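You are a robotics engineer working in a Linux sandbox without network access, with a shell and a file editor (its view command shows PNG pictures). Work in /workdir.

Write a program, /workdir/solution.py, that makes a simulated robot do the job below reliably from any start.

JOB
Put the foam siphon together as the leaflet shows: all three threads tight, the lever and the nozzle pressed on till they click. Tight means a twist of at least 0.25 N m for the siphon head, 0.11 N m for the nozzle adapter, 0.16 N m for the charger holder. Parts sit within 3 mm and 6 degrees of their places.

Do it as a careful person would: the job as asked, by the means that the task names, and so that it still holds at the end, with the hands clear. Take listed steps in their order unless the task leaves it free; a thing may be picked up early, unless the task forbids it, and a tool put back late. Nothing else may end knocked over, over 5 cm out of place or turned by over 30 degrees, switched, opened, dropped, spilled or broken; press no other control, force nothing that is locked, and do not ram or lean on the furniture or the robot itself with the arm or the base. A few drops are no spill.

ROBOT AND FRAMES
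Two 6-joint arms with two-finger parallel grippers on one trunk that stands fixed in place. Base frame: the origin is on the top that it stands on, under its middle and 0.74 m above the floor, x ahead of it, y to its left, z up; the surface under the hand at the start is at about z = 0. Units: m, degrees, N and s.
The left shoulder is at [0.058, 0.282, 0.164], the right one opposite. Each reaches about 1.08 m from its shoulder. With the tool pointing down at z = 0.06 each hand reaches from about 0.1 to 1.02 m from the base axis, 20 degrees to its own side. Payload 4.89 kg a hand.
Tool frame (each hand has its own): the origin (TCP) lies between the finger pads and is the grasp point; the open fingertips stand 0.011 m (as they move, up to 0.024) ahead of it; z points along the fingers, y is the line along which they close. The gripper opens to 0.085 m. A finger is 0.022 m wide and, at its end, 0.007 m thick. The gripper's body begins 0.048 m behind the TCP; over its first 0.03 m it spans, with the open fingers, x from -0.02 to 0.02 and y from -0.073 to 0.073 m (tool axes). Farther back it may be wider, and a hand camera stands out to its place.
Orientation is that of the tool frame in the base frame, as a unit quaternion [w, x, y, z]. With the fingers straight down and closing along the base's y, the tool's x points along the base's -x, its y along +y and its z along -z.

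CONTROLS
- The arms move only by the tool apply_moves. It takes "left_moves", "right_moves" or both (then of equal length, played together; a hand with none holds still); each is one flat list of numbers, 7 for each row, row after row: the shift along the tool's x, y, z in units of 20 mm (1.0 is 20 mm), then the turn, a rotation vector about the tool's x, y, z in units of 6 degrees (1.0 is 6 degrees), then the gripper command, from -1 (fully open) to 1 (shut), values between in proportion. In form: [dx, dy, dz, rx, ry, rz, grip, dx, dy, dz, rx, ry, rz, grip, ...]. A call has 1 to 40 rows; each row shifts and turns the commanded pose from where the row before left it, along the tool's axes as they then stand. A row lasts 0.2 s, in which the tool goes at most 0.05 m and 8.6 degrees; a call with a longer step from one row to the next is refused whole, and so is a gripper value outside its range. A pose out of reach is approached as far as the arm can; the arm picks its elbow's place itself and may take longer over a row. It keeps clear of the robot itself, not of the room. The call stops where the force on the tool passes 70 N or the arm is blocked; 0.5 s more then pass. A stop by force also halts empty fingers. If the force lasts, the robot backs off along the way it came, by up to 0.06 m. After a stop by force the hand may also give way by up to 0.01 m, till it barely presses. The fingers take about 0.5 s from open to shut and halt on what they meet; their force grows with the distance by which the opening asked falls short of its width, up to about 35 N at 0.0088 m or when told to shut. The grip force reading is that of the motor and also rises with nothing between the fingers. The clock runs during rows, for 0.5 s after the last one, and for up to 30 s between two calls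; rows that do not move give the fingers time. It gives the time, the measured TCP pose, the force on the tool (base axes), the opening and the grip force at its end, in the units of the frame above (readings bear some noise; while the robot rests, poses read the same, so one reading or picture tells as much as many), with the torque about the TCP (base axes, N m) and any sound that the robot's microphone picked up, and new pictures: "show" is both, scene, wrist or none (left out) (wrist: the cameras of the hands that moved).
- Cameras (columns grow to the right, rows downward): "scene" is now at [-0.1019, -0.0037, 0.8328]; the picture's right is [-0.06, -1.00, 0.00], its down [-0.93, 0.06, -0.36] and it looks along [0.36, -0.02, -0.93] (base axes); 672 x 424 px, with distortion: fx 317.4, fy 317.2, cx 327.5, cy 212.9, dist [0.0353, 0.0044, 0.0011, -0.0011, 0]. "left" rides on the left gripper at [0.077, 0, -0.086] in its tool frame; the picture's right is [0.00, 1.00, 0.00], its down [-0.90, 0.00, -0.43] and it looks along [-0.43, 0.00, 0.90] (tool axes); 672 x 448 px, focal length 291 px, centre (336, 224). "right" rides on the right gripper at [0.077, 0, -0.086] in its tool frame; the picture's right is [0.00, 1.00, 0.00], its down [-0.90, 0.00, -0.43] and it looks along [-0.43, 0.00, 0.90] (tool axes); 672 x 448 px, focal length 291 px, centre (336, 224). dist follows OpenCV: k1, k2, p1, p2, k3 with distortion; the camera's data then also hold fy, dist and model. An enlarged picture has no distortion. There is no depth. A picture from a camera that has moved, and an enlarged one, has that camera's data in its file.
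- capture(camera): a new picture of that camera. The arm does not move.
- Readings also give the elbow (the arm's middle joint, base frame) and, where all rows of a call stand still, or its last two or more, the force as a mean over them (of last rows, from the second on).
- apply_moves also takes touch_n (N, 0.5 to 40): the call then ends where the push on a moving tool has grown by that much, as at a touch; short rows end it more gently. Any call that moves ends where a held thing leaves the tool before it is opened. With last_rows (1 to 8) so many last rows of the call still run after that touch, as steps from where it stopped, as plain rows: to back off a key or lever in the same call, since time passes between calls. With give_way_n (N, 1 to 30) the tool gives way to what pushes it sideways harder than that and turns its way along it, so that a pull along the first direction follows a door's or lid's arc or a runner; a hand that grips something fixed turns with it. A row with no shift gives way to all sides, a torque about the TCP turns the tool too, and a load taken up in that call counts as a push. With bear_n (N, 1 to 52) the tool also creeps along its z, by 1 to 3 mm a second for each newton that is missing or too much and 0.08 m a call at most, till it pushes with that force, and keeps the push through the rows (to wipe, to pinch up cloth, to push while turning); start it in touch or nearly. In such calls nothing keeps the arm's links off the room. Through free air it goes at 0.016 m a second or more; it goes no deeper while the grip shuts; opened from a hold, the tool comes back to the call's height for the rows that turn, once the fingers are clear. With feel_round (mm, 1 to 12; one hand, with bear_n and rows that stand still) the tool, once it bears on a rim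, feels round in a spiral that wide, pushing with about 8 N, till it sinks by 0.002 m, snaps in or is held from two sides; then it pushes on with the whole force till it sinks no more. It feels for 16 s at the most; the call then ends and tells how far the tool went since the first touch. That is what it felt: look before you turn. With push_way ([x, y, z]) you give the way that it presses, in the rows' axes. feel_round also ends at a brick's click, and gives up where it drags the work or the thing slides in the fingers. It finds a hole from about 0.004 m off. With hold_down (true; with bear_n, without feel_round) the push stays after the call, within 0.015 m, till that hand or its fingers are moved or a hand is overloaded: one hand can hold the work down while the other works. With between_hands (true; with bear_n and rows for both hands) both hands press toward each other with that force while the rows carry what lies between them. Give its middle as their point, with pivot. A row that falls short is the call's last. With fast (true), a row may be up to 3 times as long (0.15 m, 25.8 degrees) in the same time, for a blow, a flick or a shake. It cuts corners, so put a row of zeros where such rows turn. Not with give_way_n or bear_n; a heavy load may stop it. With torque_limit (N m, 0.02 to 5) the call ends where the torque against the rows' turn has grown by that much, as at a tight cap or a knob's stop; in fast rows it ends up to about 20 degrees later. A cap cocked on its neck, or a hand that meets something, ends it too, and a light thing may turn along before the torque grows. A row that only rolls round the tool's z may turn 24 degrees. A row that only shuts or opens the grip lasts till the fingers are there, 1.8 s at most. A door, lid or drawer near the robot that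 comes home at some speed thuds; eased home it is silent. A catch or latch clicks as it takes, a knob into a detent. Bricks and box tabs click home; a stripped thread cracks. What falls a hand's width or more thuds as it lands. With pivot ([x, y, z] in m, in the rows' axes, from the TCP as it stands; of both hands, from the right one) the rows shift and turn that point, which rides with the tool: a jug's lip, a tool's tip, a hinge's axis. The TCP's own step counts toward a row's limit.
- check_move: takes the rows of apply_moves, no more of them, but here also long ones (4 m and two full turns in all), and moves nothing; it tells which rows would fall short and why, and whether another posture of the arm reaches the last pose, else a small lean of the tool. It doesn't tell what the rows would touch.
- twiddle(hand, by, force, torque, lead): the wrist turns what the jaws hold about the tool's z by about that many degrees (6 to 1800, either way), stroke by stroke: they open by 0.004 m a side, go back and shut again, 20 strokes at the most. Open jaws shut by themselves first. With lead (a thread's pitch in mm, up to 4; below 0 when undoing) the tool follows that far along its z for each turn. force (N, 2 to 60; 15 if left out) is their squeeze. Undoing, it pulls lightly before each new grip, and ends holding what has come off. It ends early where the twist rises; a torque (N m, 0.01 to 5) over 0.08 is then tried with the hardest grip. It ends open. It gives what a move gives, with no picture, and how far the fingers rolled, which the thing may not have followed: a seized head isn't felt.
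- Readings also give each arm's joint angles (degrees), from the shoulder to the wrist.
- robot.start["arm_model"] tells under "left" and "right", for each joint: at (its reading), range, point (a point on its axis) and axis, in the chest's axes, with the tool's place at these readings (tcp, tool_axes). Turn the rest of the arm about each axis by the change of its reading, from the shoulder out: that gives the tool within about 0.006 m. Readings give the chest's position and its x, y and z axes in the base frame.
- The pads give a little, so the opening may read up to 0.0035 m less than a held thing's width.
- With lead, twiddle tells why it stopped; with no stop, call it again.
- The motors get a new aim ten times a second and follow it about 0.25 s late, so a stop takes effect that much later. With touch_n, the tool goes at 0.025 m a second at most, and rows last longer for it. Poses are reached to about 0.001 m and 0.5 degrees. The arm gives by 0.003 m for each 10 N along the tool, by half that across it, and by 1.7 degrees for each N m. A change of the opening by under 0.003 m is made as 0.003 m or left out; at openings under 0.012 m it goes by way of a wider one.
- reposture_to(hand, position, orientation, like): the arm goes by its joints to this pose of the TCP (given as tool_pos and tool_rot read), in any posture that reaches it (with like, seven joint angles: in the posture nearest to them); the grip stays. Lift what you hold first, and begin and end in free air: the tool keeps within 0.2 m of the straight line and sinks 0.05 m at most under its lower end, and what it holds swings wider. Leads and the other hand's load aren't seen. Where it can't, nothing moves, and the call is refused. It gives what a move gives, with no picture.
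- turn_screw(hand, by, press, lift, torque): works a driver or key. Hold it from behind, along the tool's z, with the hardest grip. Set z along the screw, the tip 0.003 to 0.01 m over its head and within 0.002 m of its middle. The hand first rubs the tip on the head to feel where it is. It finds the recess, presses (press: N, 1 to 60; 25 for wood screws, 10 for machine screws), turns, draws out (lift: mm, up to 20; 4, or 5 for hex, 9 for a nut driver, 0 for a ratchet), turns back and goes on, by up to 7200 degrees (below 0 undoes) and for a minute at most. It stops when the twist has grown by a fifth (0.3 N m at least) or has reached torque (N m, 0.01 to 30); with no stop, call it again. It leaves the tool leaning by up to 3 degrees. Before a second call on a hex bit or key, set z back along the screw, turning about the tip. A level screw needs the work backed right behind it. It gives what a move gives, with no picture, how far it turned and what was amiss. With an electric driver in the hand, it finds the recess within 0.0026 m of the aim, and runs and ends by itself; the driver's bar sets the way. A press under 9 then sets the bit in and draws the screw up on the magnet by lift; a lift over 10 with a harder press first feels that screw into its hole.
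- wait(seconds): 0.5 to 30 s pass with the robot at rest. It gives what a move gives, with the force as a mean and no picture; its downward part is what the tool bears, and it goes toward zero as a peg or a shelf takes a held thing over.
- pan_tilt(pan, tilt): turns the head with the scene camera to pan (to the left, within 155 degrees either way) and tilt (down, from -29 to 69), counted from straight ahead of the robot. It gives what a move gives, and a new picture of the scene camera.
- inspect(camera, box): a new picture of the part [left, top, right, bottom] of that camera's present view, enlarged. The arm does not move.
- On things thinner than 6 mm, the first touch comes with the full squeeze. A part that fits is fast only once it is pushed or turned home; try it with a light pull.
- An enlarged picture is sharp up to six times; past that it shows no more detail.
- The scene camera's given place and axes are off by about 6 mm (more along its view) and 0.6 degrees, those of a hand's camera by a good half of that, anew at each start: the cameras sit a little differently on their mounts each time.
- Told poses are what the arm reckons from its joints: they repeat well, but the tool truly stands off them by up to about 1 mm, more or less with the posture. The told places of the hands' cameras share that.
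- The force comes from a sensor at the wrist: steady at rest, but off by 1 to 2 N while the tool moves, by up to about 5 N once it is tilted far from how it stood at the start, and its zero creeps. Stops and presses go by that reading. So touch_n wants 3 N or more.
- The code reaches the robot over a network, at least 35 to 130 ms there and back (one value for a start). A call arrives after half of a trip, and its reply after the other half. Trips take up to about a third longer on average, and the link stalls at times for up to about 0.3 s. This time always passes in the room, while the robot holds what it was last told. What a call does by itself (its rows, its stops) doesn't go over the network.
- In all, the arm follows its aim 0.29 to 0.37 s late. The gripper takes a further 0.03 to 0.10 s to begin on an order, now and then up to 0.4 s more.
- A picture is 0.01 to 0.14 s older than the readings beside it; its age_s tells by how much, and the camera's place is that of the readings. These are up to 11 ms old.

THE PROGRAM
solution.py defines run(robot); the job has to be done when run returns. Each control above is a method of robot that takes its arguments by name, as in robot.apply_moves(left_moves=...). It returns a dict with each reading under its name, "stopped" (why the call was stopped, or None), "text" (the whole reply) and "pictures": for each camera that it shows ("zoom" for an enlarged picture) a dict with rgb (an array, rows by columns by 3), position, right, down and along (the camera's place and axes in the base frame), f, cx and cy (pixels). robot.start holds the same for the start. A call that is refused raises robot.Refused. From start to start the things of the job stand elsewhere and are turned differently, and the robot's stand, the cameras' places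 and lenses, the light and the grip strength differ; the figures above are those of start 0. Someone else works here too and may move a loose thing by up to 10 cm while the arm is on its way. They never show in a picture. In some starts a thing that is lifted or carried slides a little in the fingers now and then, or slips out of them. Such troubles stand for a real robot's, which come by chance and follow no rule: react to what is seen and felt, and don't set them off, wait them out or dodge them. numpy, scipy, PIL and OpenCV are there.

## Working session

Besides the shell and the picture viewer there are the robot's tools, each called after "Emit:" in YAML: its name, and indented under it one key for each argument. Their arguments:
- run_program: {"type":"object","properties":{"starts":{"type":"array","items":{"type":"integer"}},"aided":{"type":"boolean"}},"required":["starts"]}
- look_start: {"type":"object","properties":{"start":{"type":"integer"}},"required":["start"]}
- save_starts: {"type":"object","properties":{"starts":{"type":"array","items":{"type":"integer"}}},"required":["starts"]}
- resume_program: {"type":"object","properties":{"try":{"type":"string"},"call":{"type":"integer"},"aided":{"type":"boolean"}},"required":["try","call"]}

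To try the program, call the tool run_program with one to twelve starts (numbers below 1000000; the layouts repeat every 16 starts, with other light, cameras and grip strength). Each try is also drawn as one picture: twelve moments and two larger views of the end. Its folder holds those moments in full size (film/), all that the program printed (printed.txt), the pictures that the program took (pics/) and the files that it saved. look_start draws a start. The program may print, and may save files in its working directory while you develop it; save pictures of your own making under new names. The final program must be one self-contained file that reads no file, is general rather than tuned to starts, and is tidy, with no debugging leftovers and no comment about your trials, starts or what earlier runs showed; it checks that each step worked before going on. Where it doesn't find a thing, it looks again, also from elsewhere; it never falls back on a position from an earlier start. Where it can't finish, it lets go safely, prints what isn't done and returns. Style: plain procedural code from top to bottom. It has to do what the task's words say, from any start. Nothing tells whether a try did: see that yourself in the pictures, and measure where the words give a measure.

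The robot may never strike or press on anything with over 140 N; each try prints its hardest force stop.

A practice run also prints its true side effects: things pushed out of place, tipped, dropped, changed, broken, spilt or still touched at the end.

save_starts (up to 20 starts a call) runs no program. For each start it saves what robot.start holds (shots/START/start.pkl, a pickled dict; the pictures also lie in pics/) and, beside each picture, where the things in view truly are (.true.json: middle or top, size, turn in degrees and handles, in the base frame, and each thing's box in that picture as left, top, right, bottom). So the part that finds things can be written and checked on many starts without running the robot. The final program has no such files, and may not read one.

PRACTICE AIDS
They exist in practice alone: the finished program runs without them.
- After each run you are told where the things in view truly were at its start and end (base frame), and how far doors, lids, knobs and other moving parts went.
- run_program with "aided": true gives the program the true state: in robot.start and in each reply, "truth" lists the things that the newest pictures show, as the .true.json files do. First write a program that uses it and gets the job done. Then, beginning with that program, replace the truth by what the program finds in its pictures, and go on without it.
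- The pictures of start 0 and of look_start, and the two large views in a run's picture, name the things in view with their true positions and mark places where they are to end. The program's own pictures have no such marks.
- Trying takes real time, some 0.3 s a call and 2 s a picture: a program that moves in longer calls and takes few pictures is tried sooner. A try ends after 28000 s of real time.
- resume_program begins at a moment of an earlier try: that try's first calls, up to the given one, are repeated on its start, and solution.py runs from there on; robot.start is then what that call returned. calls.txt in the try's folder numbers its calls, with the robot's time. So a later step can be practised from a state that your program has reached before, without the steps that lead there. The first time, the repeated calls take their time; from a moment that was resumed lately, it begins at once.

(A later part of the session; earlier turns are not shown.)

```bash
cd /workdir && cat dev/p8_build.py
```

```text
# ---------------------------------------------------------------- building

def seat(base, x, y, mouth, rest, home, pitch=0.0, torque=0.0):
    """Where a part goes on its base (mm): its foot passes the mouth, comes to rest, and is screwed or pressed home."""
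    return SimpleNamespace(base=base, axis=shift(x / 1000, y / 1000, 0), mouth=mouth / 1000, rest=rest / 1000,
                           home=home / 1000, pitch=pitch / 1000, torque=torque)


SEATS = {"sieve": seat("bottle", 0, 0, 146, 122, 122),
         "gasket": seat("sieve", 0, 0, 36, 26.5, 26.5),
         "head": seat("bottle", 0, 0, 158, 140, 134.3, 2, 0.25),
         "valve": seat("head", -15.3, 0, 48, 34, 34),
         "adapter": seat("head", -15.3, 0, 58, 41.5, 37, 1.5, 0.11),
         "lever": seat("head", -3, -20.5, 42, 35.2, 34),
         "charger": seat("head", 15, 0, 56, 34, 34),
         "holder": seat("head", 15, 0, 100, 52, 46, 1.5, 0.16),
         "nozzle": seat("adapter", 0, 0, 36, 31, 26)}
STROKE_ROOM = 0.007
ANY_SPIN = range(0, 360, 6)


def on_axis(name, height, spin=0):
    """The pose of a part at some height on the axis of its seat. Only the lever's spin counts from its base."""
    place = SEATS[name]
    foot = W.pose[place.base] @ place.axis @ shift(0, 0, height)
    return (foot if name == "lever" else shift(*foot[:3, 3])) @ turn("z", spin)


def height_of(name):
    return W.pose[name][2, 3] - on_axis(name, 0)[2, 3]


def seat_at(name, height):
    """Note that a part is on the axis of its seat, at this height."""
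    W.pose[name] = on_axis(name, height, 0 if name == "lever" else heading(W.pose[name][:3, 0]))


def move_siphon(change):
    for name in W.built:
        W.pose[name] = change @ W.pose[name]


def siphon_top():
    balls = balls_of(W.built)
    return balls[balls[:, 2] > 0.135]


def siphon_views(hand):
    """Enlarged views of the siphon's top from where a hand is and, if there is room, from farther round."""
    start, axis = W.tool[hand], shift(*W.pose["bottle"][:3, 3])
    balls, load, views = obstacles(hand), load_of(hand), []
    for spin in (75, -75, 50, -50, 30, -30):
        pose = axis @ turn("z", spin) @ inverse(axis) @ start
        way = tool_line(hand, start, pose)
        if way and all(clearance(hand, q, W.opening[hand], balls, load) > 0.01 for q in way):
            straight(hand, pose)
            views.append(zoom(hand, siphon_top(), 0.012))
            straight(hand, start)
            break
    return views + [zoom(hand, siphon_top(), 0.012)]


def siphon_seen(views, spins=(0, 6, -6), covers=()):
    """Measure where the siphon's top is and how its head is turned. Tells whether it is there."""
    headed = "head" in W.built
    top = shift(*W.pose["bottle"][:2, 3], 0.17 if headed else 0.15)
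    siphon = joined({name: inverse(top) @ W.pose[name] for name in W.built}, covers)
    blockers = balls_of(set(W.pose) - set(W.built))
    guess, _ = max((search(siphon, top @ turn("z", spin), views, grid(0.001, 0.008, 0.008), 0.001, blockers)
                    for spin in (spins if headed else [0])), key=lambda result: result[1])
    spread = (0.003, 0.003, 0.001 if len(views) > 1 else 0.00002, 0.5, 0.5, 3 if headed else 0.01)
    pose, agreement = fit(siphon, guess, views, spread, FINE, blockers)
    W.siphon_lost = agreement < 0.3
    if not W.siphon_lost:
        move_siphon(on_table(pose) @ inverse(on_table(top)))
    note("siphon", len(views), round(agreement, 2), mm(inverse(top) @ pose), views=views)  #D
    return not W.siphon_lost


def find_siphon():
    """Look over the whole table for a siphon that isn't where it stood."""
    for hand, pose in hunt("bottle"):
        if pose[2, 2] > 0.95:
            move_siphon(shift(*(pose[:2, 3] - W.pose["bottle"][:2, 3]), 0))
            if view_from(hand, siphon_top(), (0, 15)) and siphon_seen(siphon_views(hand), ANY_SPIN):
                return
    raise Trouble("the bottle is nowhere to be seen standing")


def ways_to_hold(hand):
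    """Poses in which a hand can hold the bottle from the side with its camera underneath, each with its room."""
    balls = obstacles(hand, (), PARKED)
    poses = [shift(*W.pose["bottle"][:2, 3], height) @ turn("z", yaw) @ turn("y", -tilt) @ DOWN @ shift(0, 0, -0.01)
             for tilt, height in ((72, 0.08), (70, 0.095), (62, 0.06), (58, 0.085)) for yaw in range(0, 360, 12)]
    gaps = [min(room(hand, pose @ way, FULL_OPENING, balls) for way in (np.eye(4), BACK)) for pose in poses]
    return [(poses[i], gaps[i]) for i in np.argsort(gaps)[::-1] if gaps[i] > 0.005]


def straight_grasp(name):
    return grasps(PINCHES[name][0], 0)[0]


def room_to_work(hand, name, other_q=None):
    """What a hand must not meet while it works on a part; it may come close to the rest of the siphon."""
    return np.vstack([obstacles(hand, W.built, other_q), balls_of(set(W.built) - {name}) - (0, 0, 0, 0.002)])


def free_stroke(hand, name, balls):
    """The first and last spin of the longest clockwise stroke that has room, up to half a turn."""
    opening, grasp, best, run = PINCHES[name][0].width + STROKE_ROOM, straight_grasp(name), [0], []
    for spin in range(360, -361, -10):
        q = joints_for(hand, on_axis(name, SEATS[name].home, spin) @ grasp)
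        if q is None or abs(q[5]) > 160 or clearance(hand, q, opening, balls) < 0.001:
            run = []
        else:
            run = (run + [spin])[-19:]
        best = run if len(run) > len(best) else best
    return best[0], best[-1]


def hover_height(name):
    """A height on its axis at which a part passes over all of the siphon."""
    over = balls_of(["bottle", *W.built])[:, 2].max() + 0.03 - on_axis(name, 0)[2, 3]
    return max(SEATS[name].mouth + 0.05, over)


def work_plans(hand, name, steady):
    """The ways to work on a part's seat with one hand, while the other holds the bottle if that is called for."""
    other, place = OTHER[hand], SEATS[name]
    grasp = inverse(W.grip[hand]) if W.held[hand] else straight_grasp(name)
    opening = PINCHES[name][0].width + STROKE_ROOM
    holds = ways_to_hold(other) if steady or place.rest > place.home else []
    for hold, ease in holds + [(None, -0.02)] * (not place.torque):
        balls = room_to_work(hand, name, PARKED if hold is None else joints_for(other, hold))
        stroke = np.subtract(*free_stroke(hand, name, balls)) if place.torque else 180
        other_arm = arm_balls(other, PARKED if hold is None else joints_for(other, hold), 0.058)
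        for spin in [] if stroke < 25 else [0] if name == "lever" else range(0, 360, 10 if name == "nozzle" else 20):
            down = on_axis(name, place.mouth + 0.005 if name == "gasket" else place.home, spin) @ grasp
            hover = on_axis(name, hover_height(name), spin) @ grasp @ shift(-0.04, 0, 0)
            q, q_hover = joints_for(hand, down), joints_for(hand, hover)
            if q is not None and q_hover is not None and np.abs(q - q_hover).max() < 40:
                gaps = clearance(hand, q, opening, balls), clearance(hand, q_hover, opening, balls, load_of(hand))
                if gaps[0] > 0.001 and gaps[1] > 0.005:
                    apart = gap_to_rods(*arm_rods(hand, q_hover)[:2], other_arm)[:8].min()
                    merit = 0.6 * stroke + 20000 * min(gaps[0], 0.004) + 2000 * min(gaps[1], 0.02)
                    merit += 4000 * min(ease, 0.02) + 1500 * min(apart, 0.12) - 0.2 * abs(q[5])
                    yield SimpleNamespace(merit=merit, hand=hand, spin=spin, hover=hover, hold=hold)


def check_stand(hand):
    """Measure the siphon from over it, and see that it still stands about where it did."""
    stand = W.pose["bottle"][:3, 3].copy()
    seen = siphon_seen([zoom(hand, siphon_top(), 0.012)]) or siphon_seen(siphon_views(hand), ANY_SPIN)
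    if not seen or np.linalg.norm(W.pose["bottle"][:3, 3] - stand) > 0.006:
        raise Trouble("the siphon isn't where it stood")


def hold_bottle(hand, pose):
    """Take hold of the bottle from the side, under the eye of the other hand's camera."""
    for short in (0.03, 0):
        check_stand(OTHER[hand])
        reach_in(hand, pose @ shift(0, 0, -short), 0.027)
    W.holder = hand
    set_fingers(hand, 0)
    if abs(W.opening[hand] - 0.057) > 0.004:
        raise Trouble(f"the fingers closed to {W.opening[hand]:.3f} m on the bottle")


def release_bottle():
    if W.holder:
        let_go(W.holder, FULL_OPENING)
        W.holder = None


def take_places(plan):
    """Bring one hand over a part's seat and, if the plan has it so, the other one to the bottle."""
    hand, other, stand = plan.hand, OTHER[plan.hand], W.pose["bottle"][:3, 3].copy()
    if plan.hold is None or not reached(hand, plan.hover):
        park(other)
        travel(hand, plan.hover)
    check_stand(hand)
    if plan.hold is not None:
        hold = shift(*(W.pose["bottle"][:3, 3] - stand)) @ plan.hold
        set_fingers(other, FULL_OPENING)
        if not reached(other, hold @ BACK):
            park(hand)
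            travel(other, hold @ BACK)
            travel(hand, plan.hover)
        hold_bottle(other, hold)
    if not siphon_seen(siphon_views(hand)):
        raise Trouble("the siphon can't be made out")


def get_ready(name, steady):
    """Take up places for work on a part's seat, with the hand that has the part if one does. Gives the plan."""
    hands = [hand for hand in HANDS if W.held[hand]] or HANDS
    for tries in range(6):
        if W.siphon_lost:
            find_siphon()
        plans = [plan for hand in hands for plan in work_plans(hand, name, steady)]
        plans.sort(key=lambda plan: -plan.merit)
        if not plans:
            break
        plan = plans[W.dice.integers(1 + min(tries + W.tries, 3) * len(plans) // 4)]
        note("plan", name, plan.hand, plan.spin, plan.hold is not None)  #D
        if attempt(take_places, plan):
            return plan
        release_bottle()
        if name not in W.built and not W.held[plan.hand]:
            raise Trouble(f"the {name} has to be fetched again")
    raise Trouble(f"no room to work on the {name}")


def put_in(name, plan):
    """Lower the held part into its seat and let it go. The gasket is let go just over its collar."""
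    hand, place = plan.hand, SEATS[name]
    check_load(hand)

    def tool_at(height):
        return on_axis(name, height, plan.spin) @ inverse(W.grip[hand])

    lowest = place.rest - 0.003
    if name == "gasket":
        lowest = place.mouth + 0.001 - min(0, apply(inverse(W.grip[hand]), (0, 0, fingertip(W.opening[hand])))[2])
    straight(hand, tool_at(hover_height(name)))
    straight(hand, tool_at(place.mouth + 0.025))
    straight(hand, tool_at(max(place.mouth + 0.003, lowest)), touch_n=4)
    W.heard = ""
    straight(hand, tool_at(lowest), 0.002, touch_n=4)
    note("in", name, mm(inverse(on_axis(name, 0, plan.spin)) @ W.pose[name]))  #D
    if height_of(name) > max(place.rest, lowest) + 0.003 and W.holder:
        play(hand, [], 4, bear_n=10, feel_round=3, push_way=(W.tool[hand][:3, :3].T @ -UP).tolist())
        note("felt", name, mm(inverse(on_axis(name, 0, plan.spin)) @ W.pose[name]), extra())  #D
    if height_of(name) > max(place.rest, lowest) + 0.003:
        straight(hand, tool_at(hover_height(name)))
        raise Trouble(f"the {name} caught on a rim")
    let_go(hand, STROKE_ROOM)
    W.built.append(name)
    seat_at(name, place.rest)


def square_up(hand):
    """From several sides, centre the gasket by closing the fingers on the bottle's neck; then nudge it down."""
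    set_fingers(hand, 0.068)
    done, height = [], 0.141 + fingertip(0.045)
    for pose in by_effort(hand, [on_axis("sieve", height, spin) @ DOWN for spin in range(0, 360, 30)]):
        if (all(abs(pose[:3, 1] @ other[:3, 1]) < 0.6 for other in done)
                and room(hand, pose, 0.068, obstacles(hand)) > 0.001 and reached(hand, pose @ BACK)):
            reach_in(hand, pose)
            set_fingers(hand, 0.0447)
            note("squared", W.opening[hand], W.reply[hand + "_gripper_force"])  #D
            let_go(hand, 0.023)
            done.append(pose)
    for pose in done[:-3:-1]:
        set_fingers(hand, 0.035)
        travel(hand, pose @ BACK)
        straight(hand, raised(pose, 0.028))
        straight(hand, raised(pose, 0.012), 0.002, touch_n=5)
        note("nudged", mm(inverse(pose) @ W.tool[hand]), W.reply[hand + "_contact_force"])  #D
        straight(hand, pose @ BACK)


def sits_in_place(name, views):
    """Whether the views show a part where it is thought to sit on the siphon."""
    covers = [other for other in W.built if other != name]
    part = joined({other: inverse(W.pose[name]) @ W.pose[other] for other in W.built}, covers)
    blockers = balls_of(set(W.pose) - set(W.built))
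    guesses = W.pose[name], search(part, W.pose[name], views, grid(0.0005, 0, 0, 0.008), 0.001, blockers)[0]
    fits = [fit(part, guess, views, (0.0007, 0.0007, 0.002, 2, 2, 1), FINE[1:], blockers) for guess in guesses]
    pose, agreement = fits[int(fits[1][1] > fits[0][1] + 0.08)]
    distance, degrees = miss(W.pose[name], pose)
    note("seat", name, np.round([a for _, a in fits], 2), mm(inverse(W.pose[name]) @ pose), views=views)  #D
    return agreement > 0.25 and distance < 0.003 and degrees < 6


def seen_seated(hand, name):
    """Look at a part that has been put in, in doubt also from other sides. Tells whether it sits in its place."""
    spins, covers = (ANY_SPIN, []) if name == "head" else ((0, 6, -6), [name])
    views = siphon_views(hand)
    while not (siphon_seen(views[-2:], spins, covers) and sits_in_place(name, views[-2:])):
        if len(views) > 3 or not view_from(hand, siphon_top(), (15, 30), views):
            return False
        views.append(zoom(hand, siphon_top(), 0.012))
    return True


def roll(hand, degrees, rate, drop=0.0, regrip=True, rest=0, **options):
    """Set the fingers as asked and roll the tool, clockwise as seen from above. Gives how far it got."""
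    before, count = W.q[hand][5], int(np.ceil(abs(degrees) / rate))
    step = np.array([0, 0, drop, 0, 0, np.radians(degrees)]) / count
    send(hand, [0 * step] * regrip + [step] * count + [0 * step] * rest, **options)
    return abs(W.q[hand][5] - before)


def new_stroke(hand, name, first):
    """Roll the open fingers back to where the strokes begin; they shut as the next one does."""
    W.asked[hand] = PINCHES[name][0].width + STROKE_ROOM
    if abs(W.q[hand][5] - first) > 2:
        roll(hand, -abs(W.q[hand][5] - first), 24, rest=1)
    W.asked[hand] = 0


def run_down(hand, name, first, length):
    """Turn a part down its thread, quickly till near the end, and up to where the twist rises."""
    place, jams = SEATS[name], 0
    left = 360 * (height_of(name) - place.home) / place.pitch
    while left > -720:
        new_stroke(hand, name, first)
        degrees, rate, limit = (min(length, left - 60), 24, 0.16) if left > 90 else (length, 8, 0.1)
        left -= roll(hand, degrees, rate, place.pitch * degrees / 360 * (left > -100), torque_limit=limit)
        note("stroke", round(left), W.reply[hand + "_moment"], W.reply[hand + "_contact_force"], W.opening[hand], extra()[:60], quiet=not W.reply["stopped"])  #D
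        seat_at(name, place.home + place.pitch * max(left, 0) / 360)
        jams += bool(W.reply["stopped"])
        if abs(W.opening[hand] - PINCHES[name][0].width) > 0.004:
            break
        if W.reply["stopped"] and (left < 200 or jams > 4):
            return
    raise Trouble(f"the {name} doesn't take the thread")


def tighten(hand, name, first, length):
    """Turn a part on by small steps, till the twist is well over what the job asks."""
    torque, strongest = SEATS[name].torque, 0.0
    curve = []  #D
    for _ in range(2 + 100 // length):
        new_stroke(hand, name, first)
        idle = W.reply[hand + "_moment"][2]
        set_fingers(hand, 0)
        while strongest < 2.2 * torque and abs(W.q[hand][5] - first) < min(length - 4, 70):
            roll(hand, 2.5, 2.5, regrip=False, rest=2)
            strongest = max(strongest, W.reply[hand + "_moment"][2] - idle)
            curve.append(round(W.reply[hand + "_moment"][2] - idle, 2))  #D
        if strongest > 1.6 * torque:
            break
    note("tight", name, *curve)  #D
    if strongest < 1.25 * torque:
        raise Trouble(f"the {name} isn't tight")


def screw(hand, name):
    """Screw a part home, stroke by stroke."""
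    begins, ends = free_stroke(hand, name, room_to_work(hand, name))
    if begins - ends < 20:
        raise Trouble(f"no room to turn the {name}")
    start = on_axis(name, height_of(name), begins) @ straight_grasp(name)
    set_fingers(hand, PINCHES[name][0].width + STROKE_ROOM)
    travel(hand, start @ BACK)
    reach_in(hand, start)
    first = W.q[hand][5]
    try:
        run_down(hand, name, first, begins - ends)
        tighten(hand, name, first, begins - ends)
    finally:
        let_go(hand, STROKE_ROOM)


def press(hand, name, spin):
    """Press a part home with the shut fingertips, as hard as it takes to click."""
    top = height_of(name) + SHAPES[name].solids[0].box[1, 2]
    above = on_axis(name, top + 0.004 + fingertip(0), spin) @ shift(0, 0.6 * straight_grasp(name)[1, 3], 0)
    above[:3, :3] = above[:3, :3] @ straight_grasp(name)[:3, :3]
    set_fingers(hand, 0)
    travel(hand, above @ shift(0, 0, -0.04))
    reach_in(hand, above, 0.02)
    for force, step in ((18, 0.001), (30, 0.001), (40, 0.001), (40, 0.0025)):
        straight(hand, above @ shift(0, 0, 0.024), step, touch_n=force)
        note("press", force, mm(inverse(above) @ W.tool[hand])[2], W.heard)  #D
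        if "snap" in W.heard:
            break
    straight(hand, above @ BACK)
    if "snap" not in W.heard:
        raise Trouble(f"the {name} didn't click")


def hands_for_head(spot):
    """How many of the hands could screw the head onto a bottle at this spot."""
    stand, W.pose["bottle"] = W.pose["bottle"], shift(*spot[:2], 0)
    count = sum(any(work_plans(hand, "head", True)) for hand in HANDS)
    W.pose["bottle"] = stand
    return count


def stand_bottle():
    """See that the bottle stands in front of the robot, where both arms have room to work on it."""
    if "bottle" not in W.pose or W.tries:
        locate("bottle", HANDS)
    place = middle_of("bottle")
    if place[0] < 0.17 or W.pose["bottle"][2, 2] < 0.99 or not hands_for_head(place):
        parts = balls_of(PARTS[1:]) + (0, 0, 0, 0.04)
        spots = sorted(free_spots("bottle", (0.3, 0), 0.04, parts)[:12], key=hands_for_head, reverse=True)
        note("spots", np.round(spots[:3], 2)[:, :2].tolist())  #D
        lay_down(pick_up("bottle", HANDS)[0], spots)
        locate("bottle", HANDS)
    if W.pose["bottle"][2, 2] < 0.99:
        raise Trouble("the bottle has fallen over")
    W.pose["bottle"] = shift(*W.pose["bottle"][:2, 3], 0)
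    W.built.append("bottle")


def add_part(name):
    """Do one step of the leaflet, or what is left of it. After a failure, the other hand steadies the bottle."""
    place, steady = SEATS[name], W.tries > 0 and name != "gasket"
    if any(W.held.values()):
        raise Trouble("a hand isn't free")
    if W.siphon_lost:
        find_siphon()
    if name not in W.built:
        fetch(name, [hand for hand in HANDS if any(work_plans(hand, name, steady))] or HANDS)
    plan = get_ready(name, steady)
    if name not in W.built:
        put_in(name, plan)
        if name == "gasket":
            truth_here(plan.hand, "gasket", "sieve")  #D
            square_up(plan.hand)
        if not seen_seated(plan.hand, name):
            W.built.remove(name)
            raise Trouble(f"the {name} doesn't sit in its seat")
    if place.rest > place.home:
        if place.torque:
            screw(plan.hand, name)
        elif "snap" not in W.heard:
            press(plan.hand, name, plan.spin)
        seat_at(name, place.home)
        if not seen_seated(plan.hand, name):
            raise Trouble(f"the {name} isn't home")
    release_bottle()


def clear_hands():
    """Let go of all that is held, safely, and take both arms out of the way."""
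    attempt(release_bottle)
    for hand in HANDS:
        if W.held[hand]:
            attempt(park, OTHER[hand])
            attempt(lay_down, hand)
    for hand in HANDS:
        attempt(park, hand)


def build():
    """Go through the leaflet's steps, each with several tries. Gives those that are not done."""
    for name in PARTS:
        for W.tries in range(10):
            note("start", name, W.tries, save=not W.tries)  #D
            if attempt(stand_bottle) if name == "bottle" else attempt(add_part, name):
                break
            clear_hands()
        else:
            return PARTS[PARTS.index(name):]
    return ()


def run(robot):
    begin(robot)
    undone = build() if any(attempt(survey) for _ in range(3)) else PARTS
    clear_hands()
    note("end", undone)  #D
    if undone:
        print("Not done:", ", ".join(undone))
```

```bash
cd /workdir && cat dev/p0_head.py dev/p3_move.py
```

```text
"""Put the foam siphon together with two arms and their hand cameras."""
import itertools
from types import SimpleNamespace

import cv2
import numpy as np
from scipy.spatial.distance import cdist
from scipy.spatial.transform import Rotation

HANDS = ("left", "right")
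SIDE = {"left": 1, "right": -1}
OTHER = {"left": "right", "right": "left"}
UP = np.array([0.0, 0.0, 1.0])
FULL_OPENING = 0.085

# All that is known at present about the robot and the things on the table.
W = SimpleNamespace()


class Trouble(Exception):
    """A step did not work out."""


def attempt(step, *arguments):
    """Try a step and tell whether it worked."""
    try:
        step(*arguments)
    except (Trouble, W.robot.Refused) as trouble:
        print(f"{step.__name__}: {trouble}")
        return False
    return True


# ---------------------------------------------------------------- poses (4 x 4 matrices)

def turn(axis, degrees):
    c, s = np.cos(np.radians(degrees)), np.sin(np.radians(degrees))
    i, j = {"x": (1, 2), "y": (2, 0), "z": (0, 1)}[axis]
    pose = np.eye(4)
    pose[i, i], pose[i, j], pose[j, i], pose[j, j] = c, -s, s, c
    return pose


def shift(x, y, z):
    pose = np.eye(4)
    pose[:3, 3] = x, y, z
    return pose


def twist(vector):
    """The pose for a shift (m) followed by a rotation vector (rad)."""
    pose = shift(*vector[:3])
    pose[:3, :3] = cv2.Rodrigues(np.array(vector[3:], float))[0]
    return pose


def untwist(pose):
    return np.r_[pose[:3, 3], Rotation.from_matrix(pose[:3, :3]).as_rotvec()]


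def inverse(pose):
    result = np.eye(4)
    result[:3, :3] = pose[:3, :3].T
    result[:3, 3] = -pose[:3, :3].T @ pose[:3, 3]
    return result


def apply(pose, points):
    return np.asarray(points) @ pose[:3, :3].T + pose[:3, 3]


def unit(vectors):
    return vectors / (np.linalg.norm(vectors, axis=-1, keepdims=True) + 1e-12)


def angle(a, b):
    return float(np.degrees(np.arccos(np.clip(unit(a) @ unit(b), -1, 1))))


def heading(vector):
    return float(np.degrees(np.arctan2(vector[1], vector[0])))


def raised(pose, height):
    return shift(0, 0, height) @ pose


DOWN = turn("y", 180)


# ---------------------------------------------------------------- moving

PARKED = np.array([-115.0, -2, 90, 88, 90, 0])
JOINT_WEIGHTS = np.array([1, 1, 1, 0.8, 0.8, 0.4])
ROBOT_MARGIN = 0.008
ARM_MARGIN = 0.024
FOREARM_MARGIN = 0.028
LINK_MARGINS = np.array([0, 0, -0.004, 0.016, 0.02, 0.032, 0.024, 0.02, 0.006])
PLATE = 0.008  # the height of the racks' plates
FLOORS = np.array([-0.006, -0.006, PLATE, PLATE] * 2 + [PLATE] * 4)  # how low each of a hand's boxes may go


def take_in(reply):
    """Note the readings of a reply."""
    W.reply = reply
    W.heard += str(reply.get("heard", ""))
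    for hand in HANDS:
        w, x, y, z = reply[hand + "_tool_rot"]
        W.tool[hand] = shift(*reply[hand + "_tool_pos"])
        W.tool[hand][:3, :3] = Rotation.from_quat([x, y, z, w]).as_matrix()
        W.q[hand] = np.delete(reply[hand + "_joint angles"], 2)
        W.opening[hand] = reply[hand + "_opening"]
        if W.held[hand]:
            W.pose[W.held[hand]] = W.tool[hand] @ W.grip[hand]
    return reply


def send(hand, steps, **options):
    """Move a tool by these steps (shift and rotation vector), one row each, with its fingers set as asked."""
    grip = float(np.clip(1 - 2 * W.asked[hand] / FULL_OPENING, -1, 1))
    rows = [[*(step[:3] / 0.02), *(np.degrees(step[3:]) / 6), grip] for step in steps]
    reply = take_in(W.robot.apply_moves(**{hand + "_moves": np.ravel(rows).tolist()}, **options))
    if W.held[hand] and ("left the tool" in (reply["stopped"] or "") or "thud" in str(reply.get("heard"))):
        check_load(hand)
    return reply


def play(hand, poses, rest=2, **options):
    """Take the tool through these poses, and then let it rest for some rows."""
    steps = [untwist(inverse(a) @ b) for a, b in zip([W.tool[hand]] + poses, poses)]
    return send(hand, steps + [np.zeros(6)] * rest, **options)


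def line(start, goal, step=0.04, degrees=8.0):
    """Poses on the straight way to a goal."""
    way = untwist(inverse(start) @ goal)
    count = int(max(np.linalg.norm(way[:3]) / step, np.degrees(np.linalg.norm(way[3:])) / degrees)) + 1
    return [start @ twist(way * (i + 1) / count) for i in range(count)]


def follow(hand, poses, **options):
    """Play any number of poses. Tells whether the arm was stopped on the way."""
    while len(poses) > 38:
        if play(hand, poses[:38], 1, **options)["stopped"]:
            return True
        poses = line(W.tool[hand], poses[38]) + poses[39:]
    return bool(play(hand, poses, **options)["stopped"])


def straight(hand, goal, step=0.03, **options):
    return follow(hand, line(W.tool[hand], goal, step), **options)


def set_fingers(hand, opening):
    W.asked[hand] = opening
    return play(hand, [])


def miss(a, b):
    """How far two poses are apart, in m and in degrees."""
    way = untwist(inverse(a) @ b)
    return np.linalg.norm(way[:3]), np.degrees(np.linalg.norm(way[3:]))


def is_plate(balls):
    return np.abs(balls[:, 2] - PLATE / 2) < 1e-4


def obstacles(hand, leave_out=(), other_q=None):
    """All that this hand must not meet, as balls."""
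    other = OTHER[hand]
    things = balls_of(set(W.pose) - {*leave_out, W.held[hand], None if other_q is None else W.held[other]})
    arm = arm_balls(other, W.q[other] if other_q is None else other_q, W.opening[other])
    arm[:, 3] += np.where(arm[:, 3] > 0.03, ARM_MARGIN, ROBOT_MARGIN)
    return np.vstack([ROOM, MAST + (0, 0, 0, ROBOT_MARGIN), arm, things[~is_plate(things)]])


def clearance(hand, q, opening, balls, load=None):
    """The least gap from the arm and its load to the balls or the table. Below zero if the arm meets itself."""
    ends, radii, tool = arm_rods(hand, q)
    boxes, padded = hand_boxes(opening), radii + LINK_MARGINS
    near = balls[np.linalg.norm(balls[:, :3] - tool[:3, 3], axis=1) - balls[:, 3] < 0.2]
    inner = np.vstack([rod_balls(*ends[i], radii[i] + ROBOT_MARGIN) for i in (0, 1, 2, 3)])
    own = np.vstack([inner, rod_balls(*ends[5], radii[5] + FOREARM_MARGIN)])
    if min(gap_to_boxes(boxes, tool, own).min(), gap_to_rods(ends[7:], radii[7:], inner).min()) < 0:
        return -1.0
    lowest = tool[2, 3] + np.minimum(boxes[:, 0] * tool[2, :3], boxes[:, 1] * tool[2, :3]).sum(1)
    gaps = [gap_to_rods(ends[2:], padded[2:], balls).min(), gap_to_boxes(boxes, tool, near).min(initial=1),
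            (ends[5:, :, 2].min(1) - padded[5:]).min() - PLATE, (lowest - FLOORS).min()]
    if load is not None:
        load, near = moved(tool, load), np.vstack([near, own])
        gaps += [(cdist(load[:, :3], near[:, :3]) - load[:, 3:] - near[:, 3]).min(), (load[:, 2] - load[:, 3]).min()]
    return min(gaps)


def room(hand, tool, opening, balls, load=None):
    """The clearance at a pose of the tool; far below zero if it is out of reach."""
    q = joints_for(hand, tool)
    return -1.0 if q is None else clearance(hand, q, opening, balls, load)


def load_of(hand):
    return moved(W.grip[hand], SHAPES[W.held[hand]].balls) if W.held[hand] else None


def joint_line(a, b):
    count = int(np.abs((b - a) * (1, 1, 1, 1, 1, 0.7)).max() / 4) + 1
    return [a + (b - a) * (i + 1) / count for i in range(count)]


def tool_line(hand, a, b):
    """Joint angles along a straight way of the tool, or None if the arm cannot follow it."""
    way = [joints_for(hand, pose) for pose in [a] + line(a, b, 0.02, 6)]
    if any(q is None for q in way) or np.abs(np.diff(way, axis=0)).max() > 25:
        return None
    return way[1:]


def travel_height():
    """A height for the TCP at which a hand and its load pass over the siphon, wherever that stands."""
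    return max(0.27, balls_of(W.built)[:, 2].max(initial=0) + 0.085)


def plain_routes(hand, q_goal):
    """Ways to a posture: straight if it is near, else up, across and down. A load is not lifted more than need be."""
    start, goal = W.tool[hand], link_frames(hand, q_goal)[-1]
    distance, degrees = miss(start, goal)
    if distance < (0.22 if W.held[hand] else 0.12) and degrees < 100:
        yield tool_line(hand, start, goal)
    low = [0.13, 0.2] if W.held[hand] and max(start[2, 3], goal[2, 3]) < 0.2 else []
    for height in low + list(travel_height() + np.array([0, 0.06, 0.12, 0.18])):
        above_start, above_goal = (raised(pose, max(0, height - pose[2, 3])) for pose in (start, goal))
        rise, sink = tool_line(hand, start, above_start), tool_line(hand, goal, above_goal)
        if rise and sink:
            yield rise + joint_line(rise[-1], sink[-1]) + sink[-2::-1] + [q_goal]


def winding_route(hand, q_goal, is_clear):
    """A way round all that is in between, found by growing a tree of clear ways from either end till they meet."""
    def branch(tree, way, postures):
        for q in itertools.takewhile(is_clear, postures):
            way = way + [q]
            tree.append(way)
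        return way

    def grow(tree, target, steps=None):
        way = tree[np.argmin(np.abs(np.array([way[-1] for way in tree]) - target) @ JOINT_WEIGHTS)]
        return branch(tree, way, joint_line(way[-1], target)[:steps])

    trees = [[[W.q[hand]]], [[q_goal]]]
    for tree, (back, up) in itertools.product(trees, ((0, 0.25), (0.1, 0.1), (0.1, 0))):
        pose = link_frames(hand, tree[0][0])[-1]
        branch(tree, tree[0], tool_line(hand, pose, raised(pose @ shift(0, 0, -back), up)) or [])
    for count in range(400):
        near, far = trees[count % 2], trees[1 - count % 2]
        target = near[W.dice.integers(len(near))][-1] + W.dice.normal(0, 25, 6) / JOINT_WEIGHTS
        out = grow(near, np.clip(target, LOWEST, HIGHEST), 8)
        back = grow(far, out[-1])
        if np.allclose(out[-1], back[-1]):
            route = back + out[::-1] if count % 2 else out + back[::-1]
            for _ in range(30):
                i, j = sorted(W.dice.choice(len(route), 2, replace=False))
                cut = joint_line(route[i], route[j])
                if len(cut) < j - i and all(map(is_clear, cut)):
                    route = route[:i + 1] + cut + route[j + 1:]
            return route
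    return None


def plan_route(hand, q_goal):
    """A route that keeps well clear of everything; near its ends it may be as close as they are."""
    balls, load = obstacles(hand), load_of(hand)
    ends = np.array([W.tool[hand][:3, 3], link_frames(hand, q_goal)[-1][:3, 3]])
    at_ends = np.array([clearance(hand, q, W.opening[hand], balls, load) for q in (W.q[hand], q_goal)])

    def is_clear(q):
        tool = link_frames(hand, q)[-1]
        away = np.linalg.norm(ends - tool[:3, 3], axis=1)
        needed = min(0.015, (np.minimum(at_ends, 0.006) - 0.002 + 0.05 * away).min())
        followed = joints_for(hand, tool)
        return (followed is not None and np.abs(followed - q).max() < 1
                and clearance(hand, q, W.opening[hand], balls, load) > needed)

    for route in plain_routes(hand, q_goal):
        if route and all(is_clear(route[i]) for i in W.dice.permutation(len(route))):
            return route
    return winding_route(hand, q_goal, is_clear)


def rows_along(hand, route):
    """As few poses as the limits of a row allow, along a route."""
    fine, last = [], W.q[hand]
    for q in route:
        fine += [link_frames(hand, last + (q - last) * share)[-1] for share in (0.25, 0.5, 0.75, 1)]
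        last = q
    poses, anchor = [], W.tool[hand]
    for pose, following in zip(fine, fine[1:]):
        distance, degrees = miss(anchor, following)
        if distance > 0.045 or degrees > 8.2:
            poses += line(anchor, pose, 0.048, 8.4)
            anchor = pose
    return poses + line(anchor, fine[-1], 0.048, 8.4)


def reached(hand, goal):
    """Bring the tool to a pose through free air. Tells whether there was a way."""
    if room(hand, goal, W.opening[hand], obstacles(hand), load_of(hand)) < -0.002:
        return False
    for _ in range(3):
        distance, degrees = miss(W.tool[hand], goal)
        if distance < 0.002 and degrees < 1:
            return True
        route = plan_route(hand, joints_for(hand, goal))
        if route is None:
            return False
        follow(hand, rows_along(hand, route))
        note("stopped", hand, W.tool[hand][:3, 3], W.q[hand], extra(), quiet=not W.reply["stopped"])  #D
        if "force" in (W.reply["stopped"] or ""):
            raise Trouble(f"the {hand} arm met something on its way")
    distance, degrees = miss(W.tool[hand], goal)
    return distance < 0.003 and degrees < 1.5


def travel(hand, goal):
    if not reached(hand, goal):
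        raise Trouble(f"no free way for the {hand} arm")


def park(hand):
    """Swing an arm out of the way, after the other one if that is in its way."""
    if not reached(hand, link_frames(hand, PARKED)[-1]):
        for arm in (OTHER[hand], hand):
            travel(arm, link_frames(arm, PARKED)[-1])


def begin(robot):
    W.robot, W.dice = robot, np.random.default_rng(0)
    W.tool, W.q, W.opening, W.grip, W.pose, W.table_colour = {}, {}, {}, {}, {}, {}
    W.built, W.blocked, W.heard, W.holder, W.tries, W.siphon_lost = [], [], "", None, 0, False
    W.held = dict.fromkeys(HANDS)
    W.asked = dict.fromkeys(HANDS, FULL_OPENING)
    take_in(robot.start)
    W.lens = robot.start["pictures"]
    W.told_mount = {hand: inverse(W.tool[hand]) @ told_camera(W.lens[hand]) for hand in HANDS}
    W.mount = dict(W.told_mount)
```

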